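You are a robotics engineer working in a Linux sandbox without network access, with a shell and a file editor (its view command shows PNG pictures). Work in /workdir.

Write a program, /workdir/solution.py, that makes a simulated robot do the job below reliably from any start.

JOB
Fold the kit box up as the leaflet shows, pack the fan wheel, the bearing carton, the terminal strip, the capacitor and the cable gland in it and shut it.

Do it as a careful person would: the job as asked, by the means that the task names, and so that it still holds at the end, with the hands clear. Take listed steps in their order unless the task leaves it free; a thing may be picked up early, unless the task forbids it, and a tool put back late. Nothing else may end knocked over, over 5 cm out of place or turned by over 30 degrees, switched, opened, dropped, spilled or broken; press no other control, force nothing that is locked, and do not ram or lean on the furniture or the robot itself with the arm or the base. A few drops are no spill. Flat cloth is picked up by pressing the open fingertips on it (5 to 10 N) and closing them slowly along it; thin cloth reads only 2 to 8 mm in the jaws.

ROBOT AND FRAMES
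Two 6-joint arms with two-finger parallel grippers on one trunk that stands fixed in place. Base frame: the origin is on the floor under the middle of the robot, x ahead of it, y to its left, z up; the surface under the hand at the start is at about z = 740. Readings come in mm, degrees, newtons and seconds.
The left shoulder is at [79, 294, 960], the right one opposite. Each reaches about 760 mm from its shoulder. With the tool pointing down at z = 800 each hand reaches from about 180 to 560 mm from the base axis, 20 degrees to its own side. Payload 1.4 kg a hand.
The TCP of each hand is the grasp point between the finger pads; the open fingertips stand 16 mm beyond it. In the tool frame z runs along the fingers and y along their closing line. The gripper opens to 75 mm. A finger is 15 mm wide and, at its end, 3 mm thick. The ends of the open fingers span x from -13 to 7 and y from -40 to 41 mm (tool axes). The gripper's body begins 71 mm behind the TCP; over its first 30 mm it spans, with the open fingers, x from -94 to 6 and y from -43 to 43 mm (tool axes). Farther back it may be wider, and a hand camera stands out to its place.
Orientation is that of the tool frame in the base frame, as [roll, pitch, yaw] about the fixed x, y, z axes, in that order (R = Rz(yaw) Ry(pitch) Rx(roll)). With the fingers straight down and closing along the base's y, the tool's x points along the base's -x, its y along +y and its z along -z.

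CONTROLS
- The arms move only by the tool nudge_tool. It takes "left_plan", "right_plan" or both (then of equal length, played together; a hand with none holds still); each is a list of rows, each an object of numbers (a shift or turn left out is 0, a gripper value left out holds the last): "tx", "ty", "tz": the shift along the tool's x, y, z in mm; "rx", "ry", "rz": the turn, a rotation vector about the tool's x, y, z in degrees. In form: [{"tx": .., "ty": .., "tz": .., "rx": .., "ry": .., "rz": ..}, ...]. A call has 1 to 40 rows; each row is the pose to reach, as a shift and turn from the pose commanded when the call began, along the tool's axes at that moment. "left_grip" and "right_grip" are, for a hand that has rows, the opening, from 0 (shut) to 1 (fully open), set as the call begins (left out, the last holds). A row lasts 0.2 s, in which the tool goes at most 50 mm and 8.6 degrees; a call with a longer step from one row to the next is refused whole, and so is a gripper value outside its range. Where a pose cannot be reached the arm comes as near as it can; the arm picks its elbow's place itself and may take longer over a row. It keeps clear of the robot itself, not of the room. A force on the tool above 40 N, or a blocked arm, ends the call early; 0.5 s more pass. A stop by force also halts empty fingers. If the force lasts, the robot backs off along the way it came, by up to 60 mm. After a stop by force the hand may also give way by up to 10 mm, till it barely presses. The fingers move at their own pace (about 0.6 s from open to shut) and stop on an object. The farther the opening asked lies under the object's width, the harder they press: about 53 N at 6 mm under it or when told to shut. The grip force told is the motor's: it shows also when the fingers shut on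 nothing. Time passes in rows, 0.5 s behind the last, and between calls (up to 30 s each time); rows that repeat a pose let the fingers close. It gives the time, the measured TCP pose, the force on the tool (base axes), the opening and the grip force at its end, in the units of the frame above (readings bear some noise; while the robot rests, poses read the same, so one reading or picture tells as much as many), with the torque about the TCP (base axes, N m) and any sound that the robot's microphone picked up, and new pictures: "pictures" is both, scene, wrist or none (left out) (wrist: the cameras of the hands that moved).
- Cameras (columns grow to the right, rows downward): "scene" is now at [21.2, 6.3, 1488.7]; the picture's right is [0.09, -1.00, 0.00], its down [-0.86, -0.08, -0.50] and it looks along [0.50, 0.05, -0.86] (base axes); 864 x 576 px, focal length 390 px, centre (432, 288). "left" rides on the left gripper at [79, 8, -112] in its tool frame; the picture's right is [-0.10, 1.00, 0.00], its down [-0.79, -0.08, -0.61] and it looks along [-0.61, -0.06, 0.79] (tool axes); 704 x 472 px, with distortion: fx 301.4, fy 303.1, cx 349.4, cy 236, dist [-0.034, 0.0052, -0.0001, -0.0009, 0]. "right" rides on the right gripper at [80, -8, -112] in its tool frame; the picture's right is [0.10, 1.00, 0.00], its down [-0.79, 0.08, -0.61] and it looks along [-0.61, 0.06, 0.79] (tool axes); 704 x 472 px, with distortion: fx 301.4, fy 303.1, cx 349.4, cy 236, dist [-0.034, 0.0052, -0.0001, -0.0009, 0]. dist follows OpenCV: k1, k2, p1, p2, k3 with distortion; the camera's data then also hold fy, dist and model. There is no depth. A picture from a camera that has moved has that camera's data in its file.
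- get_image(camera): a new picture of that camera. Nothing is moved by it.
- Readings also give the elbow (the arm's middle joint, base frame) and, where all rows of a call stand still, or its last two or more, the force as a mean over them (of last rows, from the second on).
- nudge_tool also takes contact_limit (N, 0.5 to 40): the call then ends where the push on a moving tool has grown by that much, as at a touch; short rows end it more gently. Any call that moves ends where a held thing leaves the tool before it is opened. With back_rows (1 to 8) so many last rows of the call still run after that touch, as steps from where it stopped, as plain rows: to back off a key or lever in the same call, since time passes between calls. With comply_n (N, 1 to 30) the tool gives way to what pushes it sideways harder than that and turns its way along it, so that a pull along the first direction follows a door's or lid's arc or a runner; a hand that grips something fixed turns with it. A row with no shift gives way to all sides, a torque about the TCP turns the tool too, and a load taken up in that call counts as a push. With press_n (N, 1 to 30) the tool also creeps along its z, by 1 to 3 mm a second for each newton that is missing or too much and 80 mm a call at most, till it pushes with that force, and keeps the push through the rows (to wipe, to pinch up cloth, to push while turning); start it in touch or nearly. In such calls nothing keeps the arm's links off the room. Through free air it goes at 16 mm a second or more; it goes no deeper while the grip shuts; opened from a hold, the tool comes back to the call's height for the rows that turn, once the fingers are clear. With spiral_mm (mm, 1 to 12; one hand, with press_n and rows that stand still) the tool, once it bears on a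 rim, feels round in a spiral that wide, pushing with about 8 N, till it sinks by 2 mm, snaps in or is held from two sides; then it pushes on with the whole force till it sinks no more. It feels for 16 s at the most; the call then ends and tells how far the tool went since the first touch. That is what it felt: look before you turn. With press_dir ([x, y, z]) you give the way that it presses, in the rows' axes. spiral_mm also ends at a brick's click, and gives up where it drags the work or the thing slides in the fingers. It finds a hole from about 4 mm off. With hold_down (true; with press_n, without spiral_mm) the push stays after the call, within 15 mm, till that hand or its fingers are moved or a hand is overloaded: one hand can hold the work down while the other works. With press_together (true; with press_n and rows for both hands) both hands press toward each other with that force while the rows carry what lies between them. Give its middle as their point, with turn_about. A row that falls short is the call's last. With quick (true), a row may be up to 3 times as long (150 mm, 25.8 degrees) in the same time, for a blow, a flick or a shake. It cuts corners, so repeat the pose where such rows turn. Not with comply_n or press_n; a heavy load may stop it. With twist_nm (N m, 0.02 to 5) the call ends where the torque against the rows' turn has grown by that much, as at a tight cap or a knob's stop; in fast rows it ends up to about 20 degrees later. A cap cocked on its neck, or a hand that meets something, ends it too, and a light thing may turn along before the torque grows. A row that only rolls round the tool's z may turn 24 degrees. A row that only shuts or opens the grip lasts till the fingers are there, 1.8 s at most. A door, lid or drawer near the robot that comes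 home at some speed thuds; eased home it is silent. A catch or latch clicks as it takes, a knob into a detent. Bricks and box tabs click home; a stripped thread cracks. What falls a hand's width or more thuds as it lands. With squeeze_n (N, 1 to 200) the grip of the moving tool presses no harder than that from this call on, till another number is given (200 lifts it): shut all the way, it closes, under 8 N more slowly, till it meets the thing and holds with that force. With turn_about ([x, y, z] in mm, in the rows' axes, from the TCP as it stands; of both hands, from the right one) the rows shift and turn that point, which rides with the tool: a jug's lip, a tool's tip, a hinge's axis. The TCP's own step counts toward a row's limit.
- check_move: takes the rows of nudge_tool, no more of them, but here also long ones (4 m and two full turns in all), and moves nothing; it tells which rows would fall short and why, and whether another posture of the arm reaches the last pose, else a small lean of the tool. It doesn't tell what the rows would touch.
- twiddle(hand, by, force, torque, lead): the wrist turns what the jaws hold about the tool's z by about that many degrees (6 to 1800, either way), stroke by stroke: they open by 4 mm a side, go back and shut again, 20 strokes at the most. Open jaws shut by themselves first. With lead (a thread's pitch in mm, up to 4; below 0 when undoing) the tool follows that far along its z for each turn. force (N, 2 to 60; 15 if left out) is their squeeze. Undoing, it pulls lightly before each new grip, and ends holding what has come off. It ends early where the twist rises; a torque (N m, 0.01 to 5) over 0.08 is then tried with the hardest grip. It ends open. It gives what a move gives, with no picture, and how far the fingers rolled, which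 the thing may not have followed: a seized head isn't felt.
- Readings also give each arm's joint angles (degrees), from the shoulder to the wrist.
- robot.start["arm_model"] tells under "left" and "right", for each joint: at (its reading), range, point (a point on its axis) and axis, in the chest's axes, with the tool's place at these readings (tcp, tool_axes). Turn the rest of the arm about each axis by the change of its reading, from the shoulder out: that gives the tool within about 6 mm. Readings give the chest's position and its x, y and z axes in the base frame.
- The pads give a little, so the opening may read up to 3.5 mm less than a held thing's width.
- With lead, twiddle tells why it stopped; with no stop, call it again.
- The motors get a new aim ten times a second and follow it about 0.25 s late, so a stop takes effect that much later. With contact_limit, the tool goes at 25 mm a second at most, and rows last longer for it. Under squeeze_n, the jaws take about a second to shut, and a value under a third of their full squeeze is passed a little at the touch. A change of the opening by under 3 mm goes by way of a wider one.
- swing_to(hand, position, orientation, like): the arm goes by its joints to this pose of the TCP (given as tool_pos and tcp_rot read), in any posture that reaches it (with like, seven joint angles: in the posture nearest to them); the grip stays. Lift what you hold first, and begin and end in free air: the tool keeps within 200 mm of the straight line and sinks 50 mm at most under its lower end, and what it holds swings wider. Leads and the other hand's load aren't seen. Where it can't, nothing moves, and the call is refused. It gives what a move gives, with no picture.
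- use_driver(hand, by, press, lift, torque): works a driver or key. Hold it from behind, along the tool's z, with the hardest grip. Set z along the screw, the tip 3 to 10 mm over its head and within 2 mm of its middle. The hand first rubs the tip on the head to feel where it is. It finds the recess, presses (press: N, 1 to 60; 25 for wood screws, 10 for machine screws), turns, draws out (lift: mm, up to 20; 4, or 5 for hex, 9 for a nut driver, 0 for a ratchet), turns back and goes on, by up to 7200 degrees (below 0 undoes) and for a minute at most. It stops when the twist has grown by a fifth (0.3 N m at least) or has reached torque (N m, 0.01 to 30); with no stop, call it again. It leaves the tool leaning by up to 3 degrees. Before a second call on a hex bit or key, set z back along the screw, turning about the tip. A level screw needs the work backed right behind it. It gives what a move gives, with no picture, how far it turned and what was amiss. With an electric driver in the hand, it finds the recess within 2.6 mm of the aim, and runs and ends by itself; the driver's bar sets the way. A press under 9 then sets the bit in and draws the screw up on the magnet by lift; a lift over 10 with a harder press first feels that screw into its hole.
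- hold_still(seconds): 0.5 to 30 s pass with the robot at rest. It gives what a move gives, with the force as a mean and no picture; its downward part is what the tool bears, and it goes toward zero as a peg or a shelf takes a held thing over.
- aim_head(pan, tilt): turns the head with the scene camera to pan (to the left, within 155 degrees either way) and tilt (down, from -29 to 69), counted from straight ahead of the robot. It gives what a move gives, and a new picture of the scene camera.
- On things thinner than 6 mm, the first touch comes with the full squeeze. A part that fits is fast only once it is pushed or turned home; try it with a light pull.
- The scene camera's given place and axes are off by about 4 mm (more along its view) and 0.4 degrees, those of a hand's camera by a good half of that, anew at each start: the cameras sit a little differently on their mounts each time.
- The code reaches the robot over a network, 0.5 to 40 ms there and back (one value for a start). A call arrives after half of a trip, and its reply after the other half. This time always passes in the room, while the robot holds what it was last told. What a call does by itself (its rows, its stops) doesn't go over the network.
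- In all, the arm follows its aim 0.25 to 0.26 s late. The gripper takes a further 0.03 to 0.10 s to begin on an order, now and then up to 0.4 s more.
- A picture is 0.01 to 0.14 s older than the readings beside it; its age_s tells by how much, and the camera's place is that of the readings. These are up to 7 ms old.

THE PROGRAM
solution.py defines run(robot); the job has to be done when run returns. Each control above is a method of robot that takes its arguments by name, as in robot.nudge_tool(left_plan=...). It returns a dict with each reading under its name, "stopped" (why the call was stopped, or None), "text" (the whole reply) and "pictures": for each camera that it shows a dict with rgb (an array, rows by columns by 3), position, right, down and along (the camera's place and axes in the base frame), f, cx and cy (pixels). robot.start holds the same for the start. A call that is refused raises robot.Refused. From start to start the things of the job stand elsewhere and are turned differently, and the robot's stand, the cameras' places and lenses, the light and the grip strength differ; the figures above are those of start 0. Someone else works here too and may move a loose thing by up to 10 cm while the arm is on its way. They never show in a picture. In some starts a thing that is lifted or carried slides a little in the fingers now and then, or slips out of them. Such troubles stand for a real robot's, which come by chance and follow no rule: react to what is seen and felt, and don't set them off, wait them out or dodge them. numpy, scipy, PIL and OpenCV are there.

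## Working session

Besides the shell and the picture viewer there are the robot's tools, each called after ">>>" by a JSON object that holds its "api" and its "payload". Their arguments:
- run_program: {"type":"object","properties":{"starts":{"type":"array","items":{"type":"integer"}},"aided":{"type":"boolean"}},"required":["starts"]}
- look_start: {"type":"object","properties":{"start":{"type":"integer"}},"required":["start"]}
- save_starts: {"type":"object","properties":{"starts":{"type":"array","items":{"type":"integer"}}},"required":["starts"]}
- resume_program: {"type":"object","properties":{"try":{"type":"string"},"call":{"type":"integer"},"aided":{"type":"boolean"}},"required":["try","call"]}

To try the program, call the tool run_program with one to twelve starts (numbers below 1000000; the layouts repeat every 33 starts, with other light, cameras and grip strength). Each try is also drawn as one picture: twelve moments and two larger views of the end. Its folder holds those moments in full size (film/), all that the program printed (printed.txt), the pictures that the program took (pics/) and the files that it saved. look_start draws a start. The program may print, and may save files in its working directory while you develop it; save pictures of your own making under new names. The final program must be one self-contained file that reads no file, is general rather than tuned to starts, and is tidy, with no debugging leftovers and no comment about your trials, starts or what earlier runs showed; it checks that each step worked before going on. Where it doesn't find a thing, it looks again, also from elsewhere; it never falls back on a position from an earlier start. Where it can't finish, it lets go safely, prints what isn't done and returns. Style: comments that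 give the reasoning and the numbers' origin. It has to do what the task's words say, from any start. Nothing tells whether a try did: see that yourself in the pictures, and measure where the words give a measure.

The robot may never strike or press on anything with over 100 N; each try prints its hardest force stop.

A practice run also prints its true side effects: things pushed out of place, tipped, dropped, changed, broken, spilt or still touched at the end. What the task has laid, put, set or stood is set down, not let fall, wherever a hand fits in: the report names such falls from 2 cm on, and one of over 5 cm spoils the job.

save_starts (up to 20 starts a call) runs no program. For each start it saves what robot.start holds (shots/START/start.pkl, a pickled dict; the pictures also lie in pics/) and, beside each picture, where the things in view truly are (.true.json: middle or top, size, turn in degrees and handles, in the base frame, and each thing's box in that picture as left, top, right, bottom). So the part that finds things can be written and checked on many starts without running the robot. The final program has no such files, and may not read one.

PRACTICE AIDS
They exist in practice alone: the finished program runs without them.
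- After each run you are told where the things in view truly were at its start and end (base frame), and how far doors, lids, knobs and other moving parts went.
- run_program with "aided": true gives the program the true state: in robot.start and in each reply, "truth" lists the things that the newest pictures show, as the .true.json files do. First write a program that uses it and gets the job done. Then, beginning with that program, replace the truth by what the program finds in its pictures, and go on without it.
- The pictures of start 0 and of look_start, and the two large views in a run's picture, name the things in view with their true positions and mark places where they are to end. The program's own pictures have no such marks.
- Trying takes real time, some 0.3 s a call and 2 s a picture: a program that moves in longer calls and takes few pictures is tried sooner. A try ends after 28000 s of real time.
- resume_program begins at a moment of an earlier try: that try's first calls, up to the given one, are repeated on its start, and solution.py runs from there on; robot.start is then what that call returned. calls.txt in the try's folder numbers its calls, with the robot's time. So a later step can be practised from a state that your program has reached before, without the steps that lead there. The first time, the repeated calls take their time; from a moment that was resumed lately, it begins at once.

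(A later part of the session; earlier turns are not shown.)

>>> {"api": "run_program", "payload": {"starts": [1,2,4,5,7,9,11,12,14,0,22,23], "aided": true}}

```text
start 1: the program ran to its end; ended at 855 s after 468 calls; force stops 0; side effects: none; picture: runs/102_start1/film.png
truly, at the start (base frame, mm): kit box middle [454.0, -58.0, 741.0], turned -62.0 degrees; kit box inside top [456.0, -57.0, 743.0], turned -62.0 degrees; bearing carton middle [328.0, 128.0, 748.0], turned -137.0 degrees; terminal strip middle [386.0, 213.0, 751.0], turned 110.0 degrees; capacitor middle [548.0, 252.0, 749.0], turned 87.0 degrees; cable gland middle [318.0, -344.0, 751.0], turned 95.0 degrees; kit box inner wall middle [331.0, -125.0, 741.0], turned to -0.0 degrees (shut 90.0, open 0.0); kit box wall top middle [353.0, -113.0, 741.0], turned to -0.0 degrees (shut 90.0, open 0.0); kit box right front ear middle [437.0, -220.0, 741.0], turned to -0.0 degrees (shut 90.0, open 0.0); kit box front wall middle [376.0, -100.0, 741.0], turned to -0.0 degrees (shut 90.0, open 0.0); kit box right side middle [518.0, -176.0, 741.0], turned to 0.0 degrees (shut 90.0, open 0.0); kit box left front ear middle [310.0, 16.0, 741.0], turned to -0.0 degrees (shut 90.0, open 0.0); kit box right back ear middle [596.0, -134.0, 741.0], turned to 0.0 degrees (shut 90.0, open 0.0); kit box left side middle [391.0, 60.0, 741.0], turned to 0.0 degrees (shut 90.0, open 0.0); kit box back wall middle [533.0, -16.0, 741.0], turned to -0.0 degrees (shut 90.0, open 0.0); kit box left back ear middle [469.0, 102.0, 741.0], turned to 0.0 degrees (shut 90.0, open 0.0)
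truly, at the end (base frame, mm): kit box middle [360.0, 5.0, 741.0], turned 178.0 degrees; kit box inside top [359.0, 3.0, 743.0], turned 178.0 degrees; bearing carton middle [356.0, 20.0, 751.0], turned 87.0 degrees; terminal strip middle [413.0, 22.0, 754.0], turned -3.0 degrees
truly, parts that move: kit box inner wall turns from 90 (shut) to 0 (open) degrees: -0 at the start, -0 to 111 on the way, 93.5 at the end; kit box wall top turns from 90 (shut) to 0 (open) degrees: -0 at the start, -0 to 97.8 on the way, 86 at the end; kit box right front ear turns from 90 (shut) to 0 (open) degrees: -0 at the start, -27.9 to 145.2 on the way, 89.6 at the end; kit box front wall turns from 90 (shut) to 0 (open) degrees: -0 at the start, -0 to 91.4 on the way, 89.4 at the end; kit box right side turns from 90 (shut) to 0 (open) degrees: 0 at the start, 0 to 146.2 on the way, 89.8 at the end; kit box left front ear turns from 90 (shut) to 0 (open) degrees: -0 at the start, -29.9 to 143.1 on the way, 89.6 at the end; kit box right back ear turns from 90 (shut) to 0 (open) degrees: 0 at the start, -27.9 to 153.9 on the way, 89.4 at the end; kit box left side turns from 90 (shut) to 0 (open) degrees: 0 at the start, 0 to 147.1 on the way, 89.9 at the end
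packing the fan wheel: stopped in row 23 (right hand): the held thing left the tool; the commanded pose is now the measured one; looking again
end (370,4,-93) fw=90 wt=80 iw=99 bw=84 l=102 f=84 ls=89 lfe=90 lbe=78 lw=88 rs=89 rfe=90 rbe=92 rw=88

start 2: the program ran to its end; ended at 805 s after 443 calls; force stops 0; side effects: none; picture: runs/102_start2/film.png
truly, at the start (base frame, mm): kit box middle [417.0, -13.0, 741.0], turned -98.0 degrees; fan wheel middle [566.0, -423.0, 749.0], turned -169.0 degrees; kit box inside top [418.0, -13.0, 743.0], turned -98.0 degrees; bearing carton middle [265.0, 294.0, 748.0], turned 178.0 degrees; terminal strip middle [558.0, 206.0, 751.0], turned -131.0 degrees; capacitor middle [339.0, 214.0, 749.0], turned 88.0 degrees; cable gland middle [454.0, -399.0, 751.0], turned 80.0 degrees; kit box right front ear middle [307.0, -133.0, 741.0], turned to -0.0 degrees (shut 90.0, open 0.0); kit box left front ear middle [344.0, 132.0, 741.0], turned to -0.0 degrees (shut 90.0, open 0.0); kit box right side middle [398.0, -146.0, 741.0], turned to 0.0 degrees (shut 90.0, open 0.0); kit box front wall middle [328.0, -1.0, 741.0], turned to -0.0 degrees (shut 90.0, open 0.0); kit box wall top middle [303.0, 3.0, 741.0], turned to -0.0 degrees (shut 90.0, open 0.0); kit box inner wall middle [277.0, 6.0, 741.0], turned to -0.0 degrees (shut 90.0, open 0.0); kit box left side middle [435.0, 120.0, 741.0], turned to 0.0 degrees (shut 90.0, open 0.0); kit box right back ear middle [486.0, -158.0, 741.0], turned to 0.0 degrees (shut 90.0, open 0.0); kit box left back ear middle [523.0, 108.0, 741.0], turned to 0.0 degrees (shut 90.0, open 0.0)
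truly, at the end (base frame, mm): kit box middle [369.0, -4.0, 741.0], turned 178.0 degrees; kit box inside top [369.0, -6.0, 743.0], turned 178.0 degrees; capacitor middle [415.0, -33.0, 752.0], turned -1.0 degrees
truly, parts that move: kit box right front ear turns from 90 (shut) to 0 (open) degrees: -0 at the start, -27.9 to 144.5 on the way, 89.6 at the end; kit box left front ear turns from 90 (shut) to 0 (open) degrees: -0 at the start, -27.9 to 145.4 on the way, 89.6 at the end; kit box right side turns from 90 (shut) to 0 (open) degrees: 0 at the start, 0 to 146.4 on the way, 89.8 at the end; kit box front wall turns from 90 (shut) to 0 (open) degrees: -0 at the start, -0.1 to 91.6 on the way, 89.4 at the end; kit box wall top turns from 90 (shut) to 0 (open) degrees: -0 at the start, -0 to 97.8 on the way, 86.4 at the end; kit box inner wall turns from 90 (shut) to 0 (open) degrees: -0 at the start, -0 to 110.9 on the way, 94.1 at the end; kit box left side turns from 90 (shut) to 0 (open) degrees: 0 at the start, 0 to 146.6 on the way, 89.8 at the end; kit box right back ear turns from 90 (shut) to 0 (open) degrees: 0 at the start, -27.9 to 153.8 on the way, 89.3 at the end
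packing the cable gland: stopped in row 3 (right hand): the held thing left the tool; the commanded pose is now the measured one; looking again
end (372,7,-91) fw=90 wt=80 iw=99 bw=84 l=103 f=84 ls=89 lfe=90 lbe=80 lw=88 rs=89 rfe=90 rbe=93 rw=88

start 4: the program ran to its end; ended at 855 s after 474 calls; force stops 0; side effects: none; picture: runs/102_start4/film.png
truly, at the start (base frame, mm): kit box middle [446.0, -68.0, 741.0], turned -85.0 degrees; fan wheel middle [432.0, -374.0, 749.0], turned -121.0 degrees; kit box inside top [448.0, -68.0, 743.0], turned -85.0 degrees; bearing carton middle [535.0, 179.0, 748.0], turned 162.0 degrees; terminal strip middle [300.0, 138.0, 751.0], turned 113.0 degrees; capacitor middle [498.0, 310.0, 749.0], turned 171.0 degrees; cable gland middle [604.0, -252.0, 751.0], turned -4.0 degrees; kit box left front ear middle [344.0, 58.0, 741.0], turned to -0.0 degrees (shut 90.0, open 0.0); kit box right front ear middle [365.0, -209.0, 741.0], turned to -0.0 degrees (shut 90.0, open 0.0); kit box left side middle [435.0, 66.0, 741.0], turned to 0.0 degrees (shut 90.0, open 0.0); kit box right side middle [457.0, -202.0, 741.0], turned to 0.0 degrees (shut 90.0, open 0.0); kit box wall top middle [331.0, -77.0, 741.0], turned to -0.0 degrees (shut 90.0, open 0.0); kit box front wall middle [357.0, -75.0, 741.0], turned to -0.0 degrees (shut 90.0, open 0.0); kit box inner wall middle [306.0, -79.0, 741.0], turned to -0.0 degrees (shut 90.0, open 0.0); kit box left back ear middle [524.0, 73.0, 741.0], turned to 0.0 degrees (shut 90.0, open 0.0); kit box right back ear middle [545.0, -194.0, 741.0], turned to 0.0 degrees (shut 90.0, open 0.0)
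truly, at the end (base frame, mm): kit box middle [372.0, 1.0, 741.0], turned 180.0 degrees; kit box inside top [372.0, -1.0, 743.0], turned 180.0 degrees; terminal strip middle [423.0, 21.0, 754.0], turned 0.0 degrees; cable gland middle [361.0, -37.0, 754.0], turned 7.0 degrees
truly, parts that move: kit box left front ear turns from 90 (shut) to 0 (open) degrees: -0 at the start, -32.8 to 146.5 on the way, 89.6 at the end; kit box right front ear turns from 90 (shut) to 0 (open) degrees: -0 at the start, -26 to 143.1 on the way, 89.6 at the end; kit box left side turns from 90 (shut) to 0 (open) degrees: 0 at the start, -0.1 to 147.7 on the way, 89.8 at the end; kit box right side turns from 90 (shut) to 0 (open) degrees: 0 at the start, 0 to 145.4 on the way, 89.8 at the end; kit box wall top turns from 90 (shut) to 0 (open) degrees: -0 at the start, -0 to 98.3 on the way, 87 at the end; kit box front wall turns from 90 (shut) to 0 (open) degrees: -0 at the start, -0.1 to 92.1 on the way, 89.4 at the end; kit box inner wall turns from 90 (shut) to 0 (open) degrees: -0 at the start, -0 to 110 on the way, 93.6 at the end; kit box left back ear turns from 90 (shut) to 0 (open) degrees: 0 at the start, -32.8 to 152.4 on the way, 89.3 at the end
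end (371,3,-90) fw=90 wt=80 iw=99 bw=84 l=102 f=84 ls=89 lfe=90 lbe=93 lw=88 rs=89 rfe=90 rbe=99 rw=88

start 5: the program ran to its end; ended at 881 s after 496 calls; force stops 1, the hardest at 40 N; side effects: none; picture: runs/102_start5/film.png
truly, at the start (base frame, mm): kit box middle [424.0, 21.0, 741.0], turned -115.0 degrees; fan wheel middle [511.0, -241.0, 749.0], turned 62.0 degrees; kit box inside top [426.0, 20.0, 743.0], turned -115.0 degrees; bearing carton middle [326.0, 275.0, 748.0], turned 101.0 degrees; terminal strip middle [557.0, 233.0, 751.0], turned 14.0 degrees; capacitor middle [518.0, 321.0, 749.0], turned -107.0 degrees; cable gland middle [332.0, -219.0, 751.0], turned -165.0 degrees; kit box right front ear middle [284.0, -62.0, 741.0], turned to -0.0 degrees (shut 90.0, open 0.0); kit box right side middle [367.0, -101.0, 741.0], turned to 0.0 degrees (shut 90.0, open 0.0); kit box wall top middle [320.0, 70.0, 741.0], turned to -0.0 degrees (shut 90.0, open 0.0); kit box front wall middle [343.0, 59.0, 741.0], turned to -0.0 degrees (shut 90.0, open 0.0); kit box inner wall middle [297.0, 80.0, 741.0], turned to -0.0 degrees (shut 90.0, open 0.0); kit box right back ear middle [447.0, -138.0, 741.0], turned to 0.0 degrees (shut 90.0, open 0.0); kit box back wall middle [505.0, -17.0, 741.0], turned to -0.0 degrees (shut 90.0, open 0.0); kit box left front ear middle [398.0, 181.0, 741.0], turned to -0.0 degrees (shut 90.0, open 0.0); kit box right lid wing middle [531.0, -166.0, 741.0], turned to 0.0 degrees (shut 90.0, open 0.0)
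truly, at the end (base frame, mm): kit box middle [371.0, 3.0, 741.0], turned -179.0 degrees; fan wheel middle [309.0, 1.0, 752.0], turned 29.0 degrees; kit box inside top [371.0, 1.0, 743.0], turned -179.0 degrees; terminal strip middle [427.0, 27.0, 754.0], turned -180.0 degrees; cable gland middle [359.0, -32.0, 754.0], turned 159.0 degrees
truly, parts that move: kit box right front ear turns from 90 (shut) to 0 (open) degrees: -0 at the start, -25.2 to 143.3 on the way, 89.6 at the end; kit box right side turns from 90 (shut) to 0 (open) degrees: 0 at the start, -0.1 to 145.1 on the way, 89.7 at the end; kit box wall top turns from 90 (shut) to 0 (open) degrees: -0 at the start, -0 to 97.8 on the way, 85.5 at the end; kit box front wall turns from 90 (shut) to 0 (open) degrees: -0 at the start, -0.1 to 92.3 on the way, 89.5 at the end; kit box inner wall turns from 90 (shut) to 0 (open) degrees: -0 at the start, -0 to 110.6 on the way, 95.1 at the end; kit box right back ear turns from 90 (shut) to 0 (open) degrees: 0 at the start, -25.2 to 153.2 on the way, 89.3 at the end; kit box back wall turns from 90 (shut) to 0 (open) degrees: -0 at the start, -0.7 to 90.6 on the way, 87.9 at the end; kit box left front ear turns from 90 (shut) to 0 (open) degrees: -0 at the start, -27.8 to 142 on the way, 89.6 at the end
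moving the box: stopped in row 34 (right hand): the force on the tool passed its limit at 40 N (the readings are from after the stop); the commanded pose is now the measured one; looking again
packing the bearing carton: the bearing carton is not in the fingers; looking again
end (375,6,-89) fw=90 wt=80 iw=99 bw=84 l=101 f=84 ls=89 lfe=90 lbe=79 lw=88 rs=89 rfe=90 rbe=95 rw=88

start 7: the program ran to its end; ended at 853 s after 482 calls; force stops 0; side effects: none; picture: runs/102_start7/film.png
truly, at the start (base frame, mm): kit box middle [449.0, -110.0, 741.0], turned -124.0 degrees; fan wheel middle [506.0, -415.0, 749.0], turned 134.0 degrees; kit box inside top [451.0, -111.0, 743.0], turned -124.0 degrees; bearing carton middle [517.0, 160.0, 748.0], turned 131.0 degrees; terminal strip middle [448.0, 161.0, 751.0], turned -68.0 degrees; capacitor middle [310.0, 118.0, 749.0], turned -125.0 degrees; cable gland middle [361.0, -310.0, 751.0], turned -87.0 degrees; kit box right side middle [374.0, -222.0, 741.0], turned to 0.0 degrees (shut 90.0, open 0.0); kit box right back ear middle [448.0, -271.0, 741.0], turned to 0.0 degrees (shut 90.0, open 0.0); kit box right front ear middle [298.0, -170.0, 741.0], turned to -0.0 degrees (shut 90.0, open 0.0); kit box right lid wing middle [526.0, -311.0, 741.0], turned to 0.0 degrees (shut 90.0, open 0.0); kit box back wall middle [523.0, -160.0, 741.0], turned to -0.0 degrees (shut 90.0, open 0.0); kit box front wall middle [375.0, -60.0, 741.0], turned to -0.0 degrees (shut 90.0, open 0.0); kit box wall top middle [354.0, -46.0, 741.0], turned to -0.0 degrees (shut 90.0, open 0.0); kit box inner wall middle [333.0, -32.0, 741.0], turned to -0.0 degrees (shut 90.0, open 0.0); kit box lid middle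 [593.0, -207.0, 741.0], turned to -0.0 degrees (shut 90.0, open 0.0)
truly, at the end (base frame, mm): kit box middle [371.0, 7.0, 741.0], turned 179.0 degrees; fan wheel middle [309.0, 5.0, 752.0], turned 133.0 degrees; kit box inside top [371.0, 6.0, 743.0], turned 179.0 degrees; capacitor middle [423.0, -23.0, 752.0], turned -1.0 degrees; cable gland middle [360.0, -32.0, 754.0], turned -96.0 degrees
truly, parts that move: kit box right side turns from 90 (shut) to 0 (open) degrees: 0 at the start, 0 to 146.9 on the way, 89.7 at the end; kit box right back ear turns from 90 (shut) to 0 (open) degrees: 0 at the start, -28.7 to 151.7 on the way, 89.3 at the end; kit box right front ear turns from 90 (shut) to 0 (open) degrees: -0 at the start, -28.7 to 145.5 on the way, 89.6 at the end; kit box right lid wing turns from 90 (shut) to 0 (open) degrees: 0 at the start, 0 to 145.5 on the way, 87.6 at the end; kit box back wall turns from 90 (shut) to 0 (open) degrees: -0 at the start, -0.6 to 90.6 on the way, 87.6 at the end; kit box front wall turns from 90 (shut) to 0 (open) degrees: -0 at the start, -0.1 to 91.3 on the way, 89.5 at the end; kit box wall top turns from 90 (shut) to 0 (open) degrees: -0 at the start, -0 to 98 on the way, 83.8 at the end; kit box inner wall turns from 90 (shut) to 0 (open) degrees: -0 at the start, -0 to 111.5 on the way, 96.5 at the end
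end (371,8,-91) fw=90 wt=80 iw=99 bw=84 l=99 f=84 ls=89 lfe=90 lbe=79 lw=88 rs=89 rfe=90 rbe=80 rw=88

start 9: the program ran to its end; ended at 863 s after 478 calls; force stops 0; side effects: none; picture: runs/102_start9/film.png
truly, at the start (base frame, mm): kit box middle [514.0, -116.0, 741.0], turned 104.0 degrees; fan wheel middle [537.0, -359.0, 749.0], turned -50.0 degrees; kit box inside top [512.0, -116.0, 743.0], turned 104.0 degrees; bearing carton middle [369.0, 125.0, 748.0], turned -166.0 degrees; terminal strip middle [565.0, 196.0, 751.0], turned 24.0 degrees; capacitor middle [464.0, 153.0, 749.0], turned 79.0 degrees; cable gland middle [299.0, -374.0, 751.0], turned -38.0 degrees; kit box lid flap middle [268.0, -176.0, 741.0], turned to 0.0 degrees (shut 90.0, open 0.0); kit box lid middle [345.0, -157.0, 741.0], turned to -0.0 degrees (shut 90.0, open 0.0); kit box right lid wing middle [313.0, -37.0, 741.0], turned to 0.0 degrees (shut 90.0, open 0.0); kit box left lid wing middle [372.0, -278.0, 741.0], turned to 0.0 degrees (shut 90.0, open 0.0); kit box back wall middle [427.0, -137.0, 741.0], turned to -0.0 degrees (shut 90.0, open 0.0); kit box right back ear middle [396.0, -7.0, 741.0], turned to 0.0 degrees (shut 90.0, open 0.0); kit box left back ear middle [459.0, -267.0, 741.0], turned to 0.0 degrees (shut 90.0, open 0.0); kit box right side middle [482.0, 15.0, 741.0], turned to 0.0 degrees (shut 90.0, open 0.0); kit box left side middle [545.0, -246.0, 741.0], turned to 0.0 degrees (shut 90.0, open 0.0)
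truly, at the end (base frame, mm): kit box middle [375.0, -6.0, 741.0], turned -180.0 degrees; fan wheel middle [314.0, -10.0, 752.0], turned -37.0 degrees; kit box inside top [375.0, -8.0, 743.0], turned -180.0 degrees; terminal strip middle [431.0, 15.0, 754.0], turned -179.0 degrees; capacitor middle [427.0, -33.0, 752.0], turned 1.0 degrees
truly, parts that move: kit box lid flap turns from 90 (shut) to 0 (open) degrees: 0 at the start, -16.7 to 108.4 on the way, 85.4 at the end; kit box lid turns from 90 (shut) to 0 (open) degrees: -0 at the start, -0.1 to 95 on the way, 95 at the end; kit box right lid wing turns from 90 (shut) to 0 (open) degrees: 0 at the start, 0 to 146 on the way, 87.6 at the end; kit box left lid wing turns from 90 (shut) to 0 (open) degrees: 0 at the start, 0 to 145 on the way, 87.6 at the end; kit box back wall turns from 90 (shut) to 0 (open) degrees: -0 at the start, -0.6 to 90.6 on the way, 88.1 at the end; kit box right back ear turns from 90 (shut) to 0 (open) degrees: 0 at the start, -27.9 to 152.3 on the way, 89.5 at the end; kit box left back ear turns from 90 (shut) to 0 (open) degrees: 0 at the start, -27.9 to 153.5 on the way, 91.1 at the end; kit box right side turns from 90 (shut) to 0 (open) degrees: 0 at the start, 0 to 146.7 on the way, 89.6 at the end
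end (369,-3,-90) fw=90 wt=80 iw=99 bw=84 l=102 f=84 ls=89 lfe=90 lbe=81 lw=88 rs=89 rfe=90 rbe=80 rw=88

start 11: the program ran to its end; ended at 843 s after 472 calls; force stops 0; side effects: none; picture: runs/102_start11/film.png
truly, at the start (base frame, mm): kit box middle [427.0, -129.0, 741.0], turned -97.0 degrees; fan wheel middle [402.0, -492.0, 749.0], turned -90.0 degrees; kit box inside top [429.0, -129.0, 743.0], turned -97.0 degrees; bearing carton middle [503.0, 77.0, 748.0], turned -101.0 degrees; terminal strip middle [388.0, 200.0, 751.0], turned 112.0 degrees; capacitor middle [483.0, 223.0, 749.0], turned -146.0 degrees; cable gland middle [486.0, -327.0, 751.0], turned 80.0 degrees; kit box right front ear middle [320.0, -251.0, 741.0], turned to -0.0 degrees (shut 90.0, open 0.0); kit box right side middle [411.0, -262.0, 741.0], turned to 0.0 degrees (shut 90.0, open 0.0); kit box front wall middle [339.0, -118.0, 741.0], turned to -0.0 degrees (shut 90.0, open 0.0); kit box wall top middle [313.0, -115.0, 741.0], turned to -0.0 degrees (shut 90.0, open 0.0); kit box inner wall middle [288.0, -112.0, 741.0], turned to -0.0 degrees (shut 90.0, open 0.0); kit box right back ear middle [499.0, -272.0, 741.0], turned to 0.0 degrees (shut 90.0, open 0.0); kit box back wall middle [516.0, -140.0, 741.0], turned to -0.0 degrees (shut 90.0, open 0.0); kit box left front ear middle [353.0, 15.0, 741.0], turned to -0.0 degrees (shut 90.0, open 0.0); kit box left side middle [444.0, 4.0, 741.0], turned to 0.0 degrees (shut 90.0, open 0.0)
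truly, at the end (base frame, mm): kit box middle [377.0, 9.0, 741.0], turned -179.0 degrees; kit box inside top [377.0, 8.0, 743.0], turned -179.0 degrees; bearing carton middle [370.0, 24.0, 751.0], turned 92.0 degrees; terminal strip middle [431.0, 30.0, 754.0], turned 0.0 degrees
truly, parts that move: kit box right front ear turns from 90 (shut) to 0 (open) degrees: -0 at the start, -27.9 to 143.9 on the way, 89.6 at the end; kit box right side turns from 90 (shut) to 0 (open) degrees: 0 at the start, 0 to 146.6 on the way, 89.8 at the end; kit box front wall turns from 90 (shut) to 0 (open) degrees: -0 at the start, -0.1 to 91.7 on the way, 89.4 at the end; kit box wall top turns from 90 (shut) to 0 (open) degrees: -0 at the start, -0 to 97.8 on the way, 82.7 at the end; kit box inner wall turns from 90 (shut) to 0 (open) degrees: -0 at the start, -0 to 110.5 on the way, 96.3 at the end; kit box right back ear turns from 90 (shut) to 0 (open) degrees: 0 at the start, -27.9 to 152.7 on the way, 89.3 at the end; kit box back wall turns from 90 (shut) to 0 (open) degrees: -0 at the start, -0.6 to 90.6 on the way, 87.4 at the end; kit box left front ear turns from 90 (shut) to 0 (open) degrees: -0 at the start, -29.3 to 147.6 on the way, 89.6 at the end
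setting the bearing carton aside: the bearing carton is not in the fingers; looking again
end (373,5,-89) fw=90 wt=80 iw=99 bw=84 l=91 f=83 ls=89 lfe=90 lbe=95 lw=88 rs=89 rfe=90 rbe=92 rw=88

start 12: the program ran to its end; ended at 834 s after 454 calls; force stops 0; side effects: none; picture: runs/102_start12/film.png
truly, at the start (base frame, mm): kit box middle [377.0, 65.0, 741.0], turned -107.0 degrees; fan wheel middle [668.0, -273.0, 749.0], turned 172.0 degrees; kit box inside top [379.0, 64.0, 743.0], turned -107.0 degrees; bearing carton middle [360.0, 442.0, 748.0], turned -48.0 degrees; terminal strip middle [542.0, 392.0, 751.0], turned -131.0 degrees; capacitor middle [323.0, 344.0, 749.0], turned 151.0 degrees; cable gland middle [385.0, -179.0, 751.0], turned -70.0 degrees; kit box right front ear middle [250.0, -36.0, 741.0], turned to -0.0 degrees (shut 90.0, open 0.0); kit box right side middle [338.0, -63.0, 741.0], turned to 0.0 degrees (shut 90.0, open 0.0); kit box left front ear middle [329.0, 220.0, 741.0], turned to -0.0 degrees (shut 90.0, open 0.0); kit box front wall middle [292.0, 91.0, 741.0], turned to -0.0 degrees (shut 90.0, open 0.0); kit box wall top middle [267.0, 99.0, 741.0], turned to -0.0 degrees (shut 90.0, open 0.0); kit box inner wall middle [243.0, 106.0, 741.0], turned to -0.0 degrees (shut 90.0, open 0.0); kit box left side middle [417.0, 193.0, 741.0], turned to 0.0 degrees (shut 90.0, open 0.0); kit box right back ear middle [422.0, -89.0, 741.0], turned to 0.0 degrees (shut 90.0, open 0.0); kit box back wall middle [462.0, 38.0, 741.0], turned to -0.0 degrees (shut 90.0, open 0.0)
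truly, at the end (base frame, mm): kit box middle [369.0, 1.0, 741.0], turned 178.0 degrees; kit box inside top [369.0, -1.0, 743.0], turned 178.0 degrees; bearing carton middle [368.0, 16.0, 751.0], turned 89.0 degrees; terminal strip middle [428.0, 22.0, 754.0], turned -1.0 degrees; capacitor middle [421.0, -29.0, 752.0], turned -2.0 degrees
truly, parts that move: kit box right front ear turns from 90 (shut) to 0 (open) degrees: -0 at the start, -29.8 to 144.5 on the way, 89.6 at the end; kit box right side turns from 90 (shut) to 0 (open) degrees: 0 at the start, 0 to 147.1 on the way, 89.5 at the end; kit box left front ear turns from 90 (shut) to 0 (open) degrees: -0 at the start, -21.9 to 144 on the way, 89.6 at the end; kit box front wall turns from 90 (shut) to 0 (open) degrees: -0 at the start, -0.1 to 91.6 on the way, 89.5 at the end; kit box wall top turns from 90 (shut) to 0 (open) degrees: -0 at the start, -0 to 97.3 on the way, 81.9 at the end; kit box inner wall turns from 90 (shut) to 0 (open) degrees: -0 at the start, -0 to 109.9 on the way, 97.8 at the end; kit box left side turns from 90 (shut) to 0 (open) degrees: 0 at the start, 0 to 143.9 on the way, 89.8 at the end; kit box right back ear turns from 90 (shut) to 0 (open) degrees: 0 at the start, -29.7 to 151 on the way, 89.3 at the end
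end (369,6,-92) fw=90 wt=80 iw=99 bw=84 l=99 f=84 ls=89 lfe=90 lbe=80 lw=88 rs=89 rfe=90 rbe=94 rw=88

start 14: the program ran to its end; ended at 828 s after 464 calls; force stops 0; side effects: none; picture: runs/102_start14/film.png
truly, at the start (base frame, mm): kit box middle [474.0, -85.0, 741.0], turned -100.0 degrees; fan wheel middle [483.0, -288.0, 749.0], turned -132.0 degrees; kit box inside top [476.0, -85.0, 743.0], turned -100.0 degrees; bearing carton middle [343.0, 202.0, 748.0], turned 124.0 degrees; terminal strip middle [350.0, 107.0, 751.0], turned -145.0 degrees; capacitor middle [450.0, 258.0, 749.0], turned -174.0 degrees; cable gland middle [505.0, -375.0, 751.0], turned -154.0 degrees; kit box left front ear middle [407.0, 63.0, 741.0], turned to -0.0 degrees (shut 90.0, open 0.0); kit box right front ear middle [360.0, -201.0, 741.0], turned to -0.0 degrees (shut 90.0, open 0.0); kit box inner wall middle [336.0, -60.0, 741.0], turned to -0.0 degrees (shut 90.0, open 0.0); kit box wall top middle [361.0, -65.0, 741.0], turned to -0.0 degrees (shut 90.0, open 0.0); kit box front wall middle [386.0, -69.0, 741.0], turned to -0.0 degrees (shut 90.0, open 0.0); kit box left side middle [498.0, 47.0, 741.0], turned to 0.0 degrees (shut 90.0, open 0.0); kit box right side middle [450.0, -217.0, 741.0], turned to 0.0 degrees (shut 90.0, open 0.0); kit box right back ear middle [537.0, -233.0, 741.0], turned to 0.0 degrees (shut 90.0, open 0.0); kit box back wall middle [562.0, -101.0, 741.0], turned to -0.0 degrees (shut 90.0, open 0.0)
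truly, at the end (base frame, mm): kit box middle [373.0, -3.0, 741.0], turned 177.0 degrees; kit box inside top [373.0, -4.0, 743.0], turned 177.0 degrees; bearing carton middle [369.0, 14.0, 751.0], turned -2.0 degrees; terminal strip middle [432.0, 16.0, 754.0], turned -4.0 degrees
truly, parts that move: kit box left front ear turns from 90 (shut) to 0 (open) degrees: -0 at the start, -28.2 to 146.5 on the way, 89.6 at the end; kit box right front ear turns from 90 (shut) to 0 (open) degrees: -0 at the start, -25.7 to 144.1 on the way, 89.6 at the end; kit box inner wall turns from 90 (shut) to 0 (open) degrees: -0 at the start, -0 to 110.2 on the way, 94 at the end; kit box wall top turns from 90 (shut) to 0 (open) degrees: -0 at the start, -0 to 97.7 on the way, 86.5 at the end; kit box front wall turns from 90 (shut) to 0 (open) degrees: -0 at the start, -0 to 92 on the way, 89.4 at the end; kit box left side turns from 90 (shut) to 0 (open) degrees: 0 at the start, 0 to 146.7 on the way, 89.7 at the end; kit box right side turns from 90 (shut) to 0 (open) degrees: 0 at the start, 0 to 145.3 on the way, 89.7 at the end; kit box right back ear turns from 90 (shut) to 0 (open) degrees: 0 at the start, -25.7 to 153.5 on the way, 89.3 at the end
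end (370,-2,-93) fw=90 wt=80 iw=99 bw=84 l=89 f=81 ls=89 lfe=90 lbe=80 lw=88 rs=89 rfe=90 rbe=92 rw=88

start 0: the program ran to its end; ended at 907 s after 496 calls; force stops 0; side effects: none; picture: runs/102_start0/film.png
truly, at the start (base frame, mm): kit box middle [486.0, -15.0, 741.0], turned 85.0 degrees; fan wheel middle [401.0, -261.0, 749.0], turned -123.0 degrees; kit box inside top [484.0, -15.0, 743.0], turned 85.0 degrees; bearing carton middle [472.0, 406.0, 748.0], turned 70.0 degrees; terminal strip middle [313.0, 348.0, 751.0], turned -77.0 degrees; capacitor middle [537.0, 262.0, 749.0], turned 109.0 degrees; cable gland middle [499.0, -220.0, 751.0], turned 36.0 degrees; kit box right lid wing middle [321.0, 123.0, 741.0], turned to 0.0 degrees (shut 90.0, open 0.0); kit box right back ear middle [409.0, 126.0, 741.0], turned to 0.0 degrees (shut 90.0, open 0.0); kit box left lid wing middle [301.0, -123.0, 741.0], turned to 0.0 degrees (shut 90.0, open 0.0); kit box lid flap middle [234.0, 6.0, 741.0], turned to -0.0 degrees (shut 90.0, open 0.0); kit box lid middle [313.0, 0.0, 741.0], turned to -0.0 degrees (shut 90.0, open 0.0); kit box right side middle [497.0, 119.0, 741.0], turned to 0.0 degrees (shut 90.0, open 0.0); kit box left back ear middle [387.0, -141.0, 741.0], turned to 0.0 degrees (shut 90.0, open 0.0); kit box back wall middle [397.0, -7.0, 741.0], turned to -0.0 degrees (shut 90.0, open 0.0); kit box left side middle [475.0, -148.0, 741.0], turned to 0.0 degrees (shut 90.0, open 0.0)
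truly, at the end (base frame, mm): kit box middle [367.0, 9.0, 741.0], turned 180.0 degrees; fan wheel middle [305.0, 7.0, 752.0], turned -131.0 degrees; kit box inside top [367.0, 7.0, 743.0], turned 180.0 degrees; capacitor middle [419.0, -20.0, 752.0], turned 0.0 degrees; cable gland middle [360.0, -30.0, 754.0], turned 22.0 degrees
truly, parts that move: kit box right lid wing turns from 90 (shut) to 0 (open) degrees: 0 at the start, -0.1 to 145.2 on the way, 87.6 at the end; kit box right back ear turns from 90 (shut) to 0 (open) degrees: 0 at the start, -30.1 to 151.5 on the way, 89.3 at the end; kit box left lid wing turns from 90 (shut) to 0 (open) degrees: 0 at the start, 0 to 145 on the way, 87.6 at the end; kit box lid flap turns from 90 (shut) to 0 (open) degrees: -0 at the start, -16.2 to 107 on the way, 83.9 at the end; kit box lid turns from 90 (shut) to 0 (open) degrees: -0 at the start, -0.2 to 95.6 on the way, 95.6 at the end; kit box right side turns from 90 (shut) to 0 (open) degrees: 0 at the start, 0 to 147.1 on the way, 89.7 at the end; kit box left back ear turns from 90 (shut) to 0 (open) degrees: 0 at the start, -23.1 to 155.1 on the way, 89.5 at the end; kit box back wall turns from 90 (shut) to 0 (open) degrees: -0 at the start, -0.6 to 90.6 on the way, 87.4 at the end
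moving the box: left hand out of reach, approached as far as the arm can; looking again
end (372,9,-90) fw=90 wt=80 iw=99 bw=84 l=95 f=83 ls=89 lfe=90 lbe=80 lw=88 rs=89 rfe=90 rbe=89 rw=88

start 22: the program ran to its end; ended at 711 s after 408 calls; force stops 0; side effects: none; picture: runs/102_start22/film.png
truly, at the start (base frame, mm): kit box middle [357.0, -150.0, 741.0], turned -100.0 degrees; fan wheel middle [432.0, -461.0, 749.0], turned -139.0 degrees; kit box inside top [359.0, -150.0, 743.0], turned -100.0 degrees; bearing carton middle [468.0, 291.0, 748.0], turned -92.0 degrees; terminal strip middle [496.0, 214.0, 751.0], turned -76.0 degrees; capacitor middle [239.0, 185.0, 749.0], turned -16.0 degrees; cable gland middle [335.0, -437.0, 751.0], turned -87.0 degrees; kit box right side middle [333.0, -282.0, 741.0], turned to 0.0 degrees (shut 90.0, open 0.0); kit box right back ear middle [421.0, -298.0, 741.0], turned to 0.0 degrees (shut 90.0, open 0.0); kit box right lid wing middle [508.0, -303.0, 741.0], turned to 0.0 degrees (shut 90.0, open 0.0); kit box right front ear middle [243.0, -266.0, 741.0], turned to -0.0 degrees (shut 90.0, open 0.0); kit box back wall middle [445.0, -166.0, 741.0], turned to -0.0 degrees (shut 90.0, open 0.0); kit box lid middle [528.0, -181.0, 741.0], turned to -0.0 degrees (shut 90.0, open 0.0); kit box front wall middle [269.0, -134.0, 741.0], turned to -0.0 degrees (shut 90.0, open 0.0); kit box wall top middle [244.0, -130.0, 741.0], turned to -0.0 degrees (shut 90.0, open 0.0); kit box inner wall middle [219.0, -125.0, 741.0], turned to -0.0 degrees (shut 90.0, open 0.0)
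truly, at the end (base frame, mm): kit box middle [271.0, 10.0, 741.0], turned -111.0 degrees; fan wheel middle [432.0, -461.0, 749.0], turned -139.0 degrees; kit box inside top [273.0, 10.0, 743.0], turned -111.0 degrees; bearing carton middle [468.0, 291.0, 748.0], turned -92.0 degrees; terminal strip middle [496.0, 214.0, 751.0], turned -76.0 degrees; capacitor middle [321.0, 204.0, 749.0], turned -20.0 degrees; cable gland middle [335.0, -437.0, 751.0], turned -87.0 degrees; kit box right lid wing middle [364.0, -157.0, 816.0], turned to 13.4 degrees (shut 90.0, open 0.0); kit box left side middle [311.0, 115.0, 764.0], turned to 89.3 degrees (shut 90.0, open 0.0); kit box left front ear middle [242.0, 111.0, 764.0], turned to 89.6 degrees (shut 90.0, open 0.0); kit box right back ear middle [300.0, -93.0, 764.0], turned to 88.3 degrees (shut 90.0, open 0.0)
truly, parts that move: kit box right side turns from 90 (shut) to 0 (open) degrees: 0 at the start, 0 to 144.4 on the way, 89.8 at the end; kit box right back ear turns from 90 (shut) to 0 (open) degrees: 0 at the start, -23.1 to 151.7 on the way, 88.3 at the end; kit box right lid wing turns from 90 (shut) to 0 (open) degrees: 0 at the start, 0 to 28 on the way, 13.4 at the end; kit box right front ear turns from 90 (shut) to 0 (open) degrees: -0 at the start, -23.2 to 147.8 on the way, 89.6 at the end; kit box back wall turns from 90 (shut) to 0 (open) degrees: -0 at the start, -0.6 to 86.7 on the way, 41 at the end; kit box lid turns from 90 (shut) to 0 (open) degrees: -0 at the start, -0.2 to 5.8 on the way, -0.2 at the end; kit box front wall turns from 90 (shut) to 0 (open) degrees: -0 at the start, -0 to 92.8 on the way, 89.4 at the end; kit box wall top turns from 90 (shut) to 0 (open) degrees: -0 at the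 start, -0 to 98 on the way, 80.6 at the end
raising the lid: the right hand cannot reach; looking again
moving the box: stopped in row 2 (right hand): the arm was blocked (arm near the robot's body); the commanded pose is now the measured one; looking again
moving the box: right hand out of reach, approached as far as the arm can; looking again
moving the box: right hand out of reach, approached as far as the arm can; looking again
moving the box: right hand out of reach, approached as far as the arm can; looking again
moving the box: right hand out of reach, approached as far as the arm can; looking again
raising the lid: moving the box did not work; looking again
moving the box: right hand out of reach, approached as far as the arm can; looking again
moving the box: right hand out of reach, approached as far as the arm can; looking again
moving the box: right hand out of reach, approached as far as the arm can; looking again
moving the box: right hand out of reach, approached as far as the arm can; looking again
moving the box: right hand out of reach, approached as far as the arm can; looking again
raising the lid: moving the box did not work; looking again
FAILED raise the back wall and the lid @318 call 408 Trouble('raising the lid did not work')
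end (260,14,-21) fw=90 wt=80 iw=99 bw=37 l=4 ls=89 lfe=90 lbe=94 rs=89 rfe=90 rbe=93

start 23: the program ran to its end; ended at 931 s after 527 calls; force stops 0; side effects: none; picture: runs/102_start23/film.png
truly, at the start (base frame, mm): kit box middle [440.0, -118.0, 741.0], turned -111.0 degrees; fan wheel middle [702.0, -385.0, 749.0], turned -123.0 degrees; kit box inside top [441.0, -118.0, 743.0], turned -111.0 degrees; bearing carton middle [393.0, 163.0, 748.0], turned 145.0 degrees; terminal strip middle [484.0, 90.0, 751.0], turned 81.0 degrees; capacitor middle [533.0, 191.0, 749.0], turned 174.0 degrees; cable gland middle [404.0, -322.0, 751.0], turned 166.0 degrees; kit box right front ear middle [305.0, -209.0, 741.0], turned to -0.0 degrees (shut 90.0, open 0.0); kit box wall top middle [332.0, -76.0, 741.0], turned to -0.0 degrees (shut 90.0, open 0.0); kit box inner wall middle [309.0, -67.0, 741.0], turned to -0.0 degrees (shut 90.0, open 0.0); kit box front wall middle [356.0, -85.0, 741.0], turned to -0.0 degrees (shut 90.0, open 0.0); kit box right side middle [391.0, -243.0, 741.0], turned to 0.0 degrees (shut 90.0, open 0.0); kit box left front ear middle [403.0, 41.0, 741.0], turned to -0.0 degrees (shut 90.0, open 0.0); kit box right back ear middle [474.0, -275.0, 741.0], turned to 0.0 degrees (shut 90.0, open 0.0); kit box back wall middle [523.0, -150.0, 741.0], turned to -0.0 degrees (shut 90.0, open 0.0); kit box left side middle [488.0, 7.0, 741.0], turned to 0.0 degrees (shut 90.0, open 0.0)
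truly, at the end (base frame, mm): kit box middle [383.0, 5.0, 741.0], turned -179.0 degrees; fan wheel middle [320.0, 1.0, 752.0], turned -130.0 degrees; kit box inside top [383.0, 3.0, 743.0], turned -179.0 degrees; bearing carton middle [378.0, 19.0, 751.0], turned 2.0 degrees; terminal strip middle [439.0, 27.0, 754.0], turned 1.0 degrees; capacitor middle [433.0, -26.0, 752.0], turned 1.0 degrees; cable gland middle [377.0, -39.0, 754.0], turned 160.0 degrees
truly, parts that move: kit box right front ear turns from 90 (shut) to 0 (open) degrees: -0 at the start, -28.1 to 145.9 on the way, 89.6 at the end; kit box wall top turns from 90 (shut) to 0 (open) degrees: -0 at the start, -0 to 97.6 on the way, 82 at the end; kit box inner wall turns from 90 (shut) to 0 (open) degrees: -0 at the start, -0 to 111.4 on the way, 97.4 at the end; kit box front wall turns from 90 (shut) to 0 (open) degrees: -0 at the start, -0.2 to 91.3 on the way, 89.4 at the end; kit box right side turns from 90 (shut) to 0 (open) degrees: 0 at the start, 0 to 146.7 on the way, 89.7 at the end; kit box left front ear turns from 90 (shut) to 0 (open) degrees: -0 at the start, -27.9 to 140.7 on the way, 89.6 at the end; kit box right back ear turns from 90 (shut) to 0 (open) degrees: 0 at the start, -28.1 to 150 on the way, 89.3 at the end; kit box back wall turns from 90 (shut) to 0 (open) degrees: -0 at the start, -0.6 to 90.6 on the way, 87.8 at the end
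raising the lid: the right hand cannot reach; looking again
raising the lid: the right hand cannot reach; looking again
packing the bearing carton: stopped in row 8 (left hand): the held thing left the tool; the commanded pose is now the measured one; looking again
end (375,7,-89) fw=90 wt=80 iw=99 bw=84 l=91 f=82 ls=89 lfe=90 lbe=92 lw=88 rs=89 rfe=90 rbe=80 rw=88
```

```bash
cd /workdir; ls; wc -l src/*.py; ls runs | tail -20
```

```text
dev
pics
runs
shots
solution.py
src
src_086
src_087
src_091
src_102
start0
   105 src/a_geom.py
   118 src/b_box.py
   248 src/c_view.py
   369 src/d_arm.py
   122 src/e_calib.py
   181 src/f_parts.py
   288 src/g_folds.py
   211 src/h_lid.py
   511 src/j_job.py
    15 src/k_run.py
  2168 total
094_start32
095_start32
096_start32
097_start32
098_start32
099_start32
100_start32
101_start32
102_start0
102_start1
102_start11
102_start12
102_start14
102_start2
102_start22
102_start23
102_start4
102_start5
102_start7
102_start9
```

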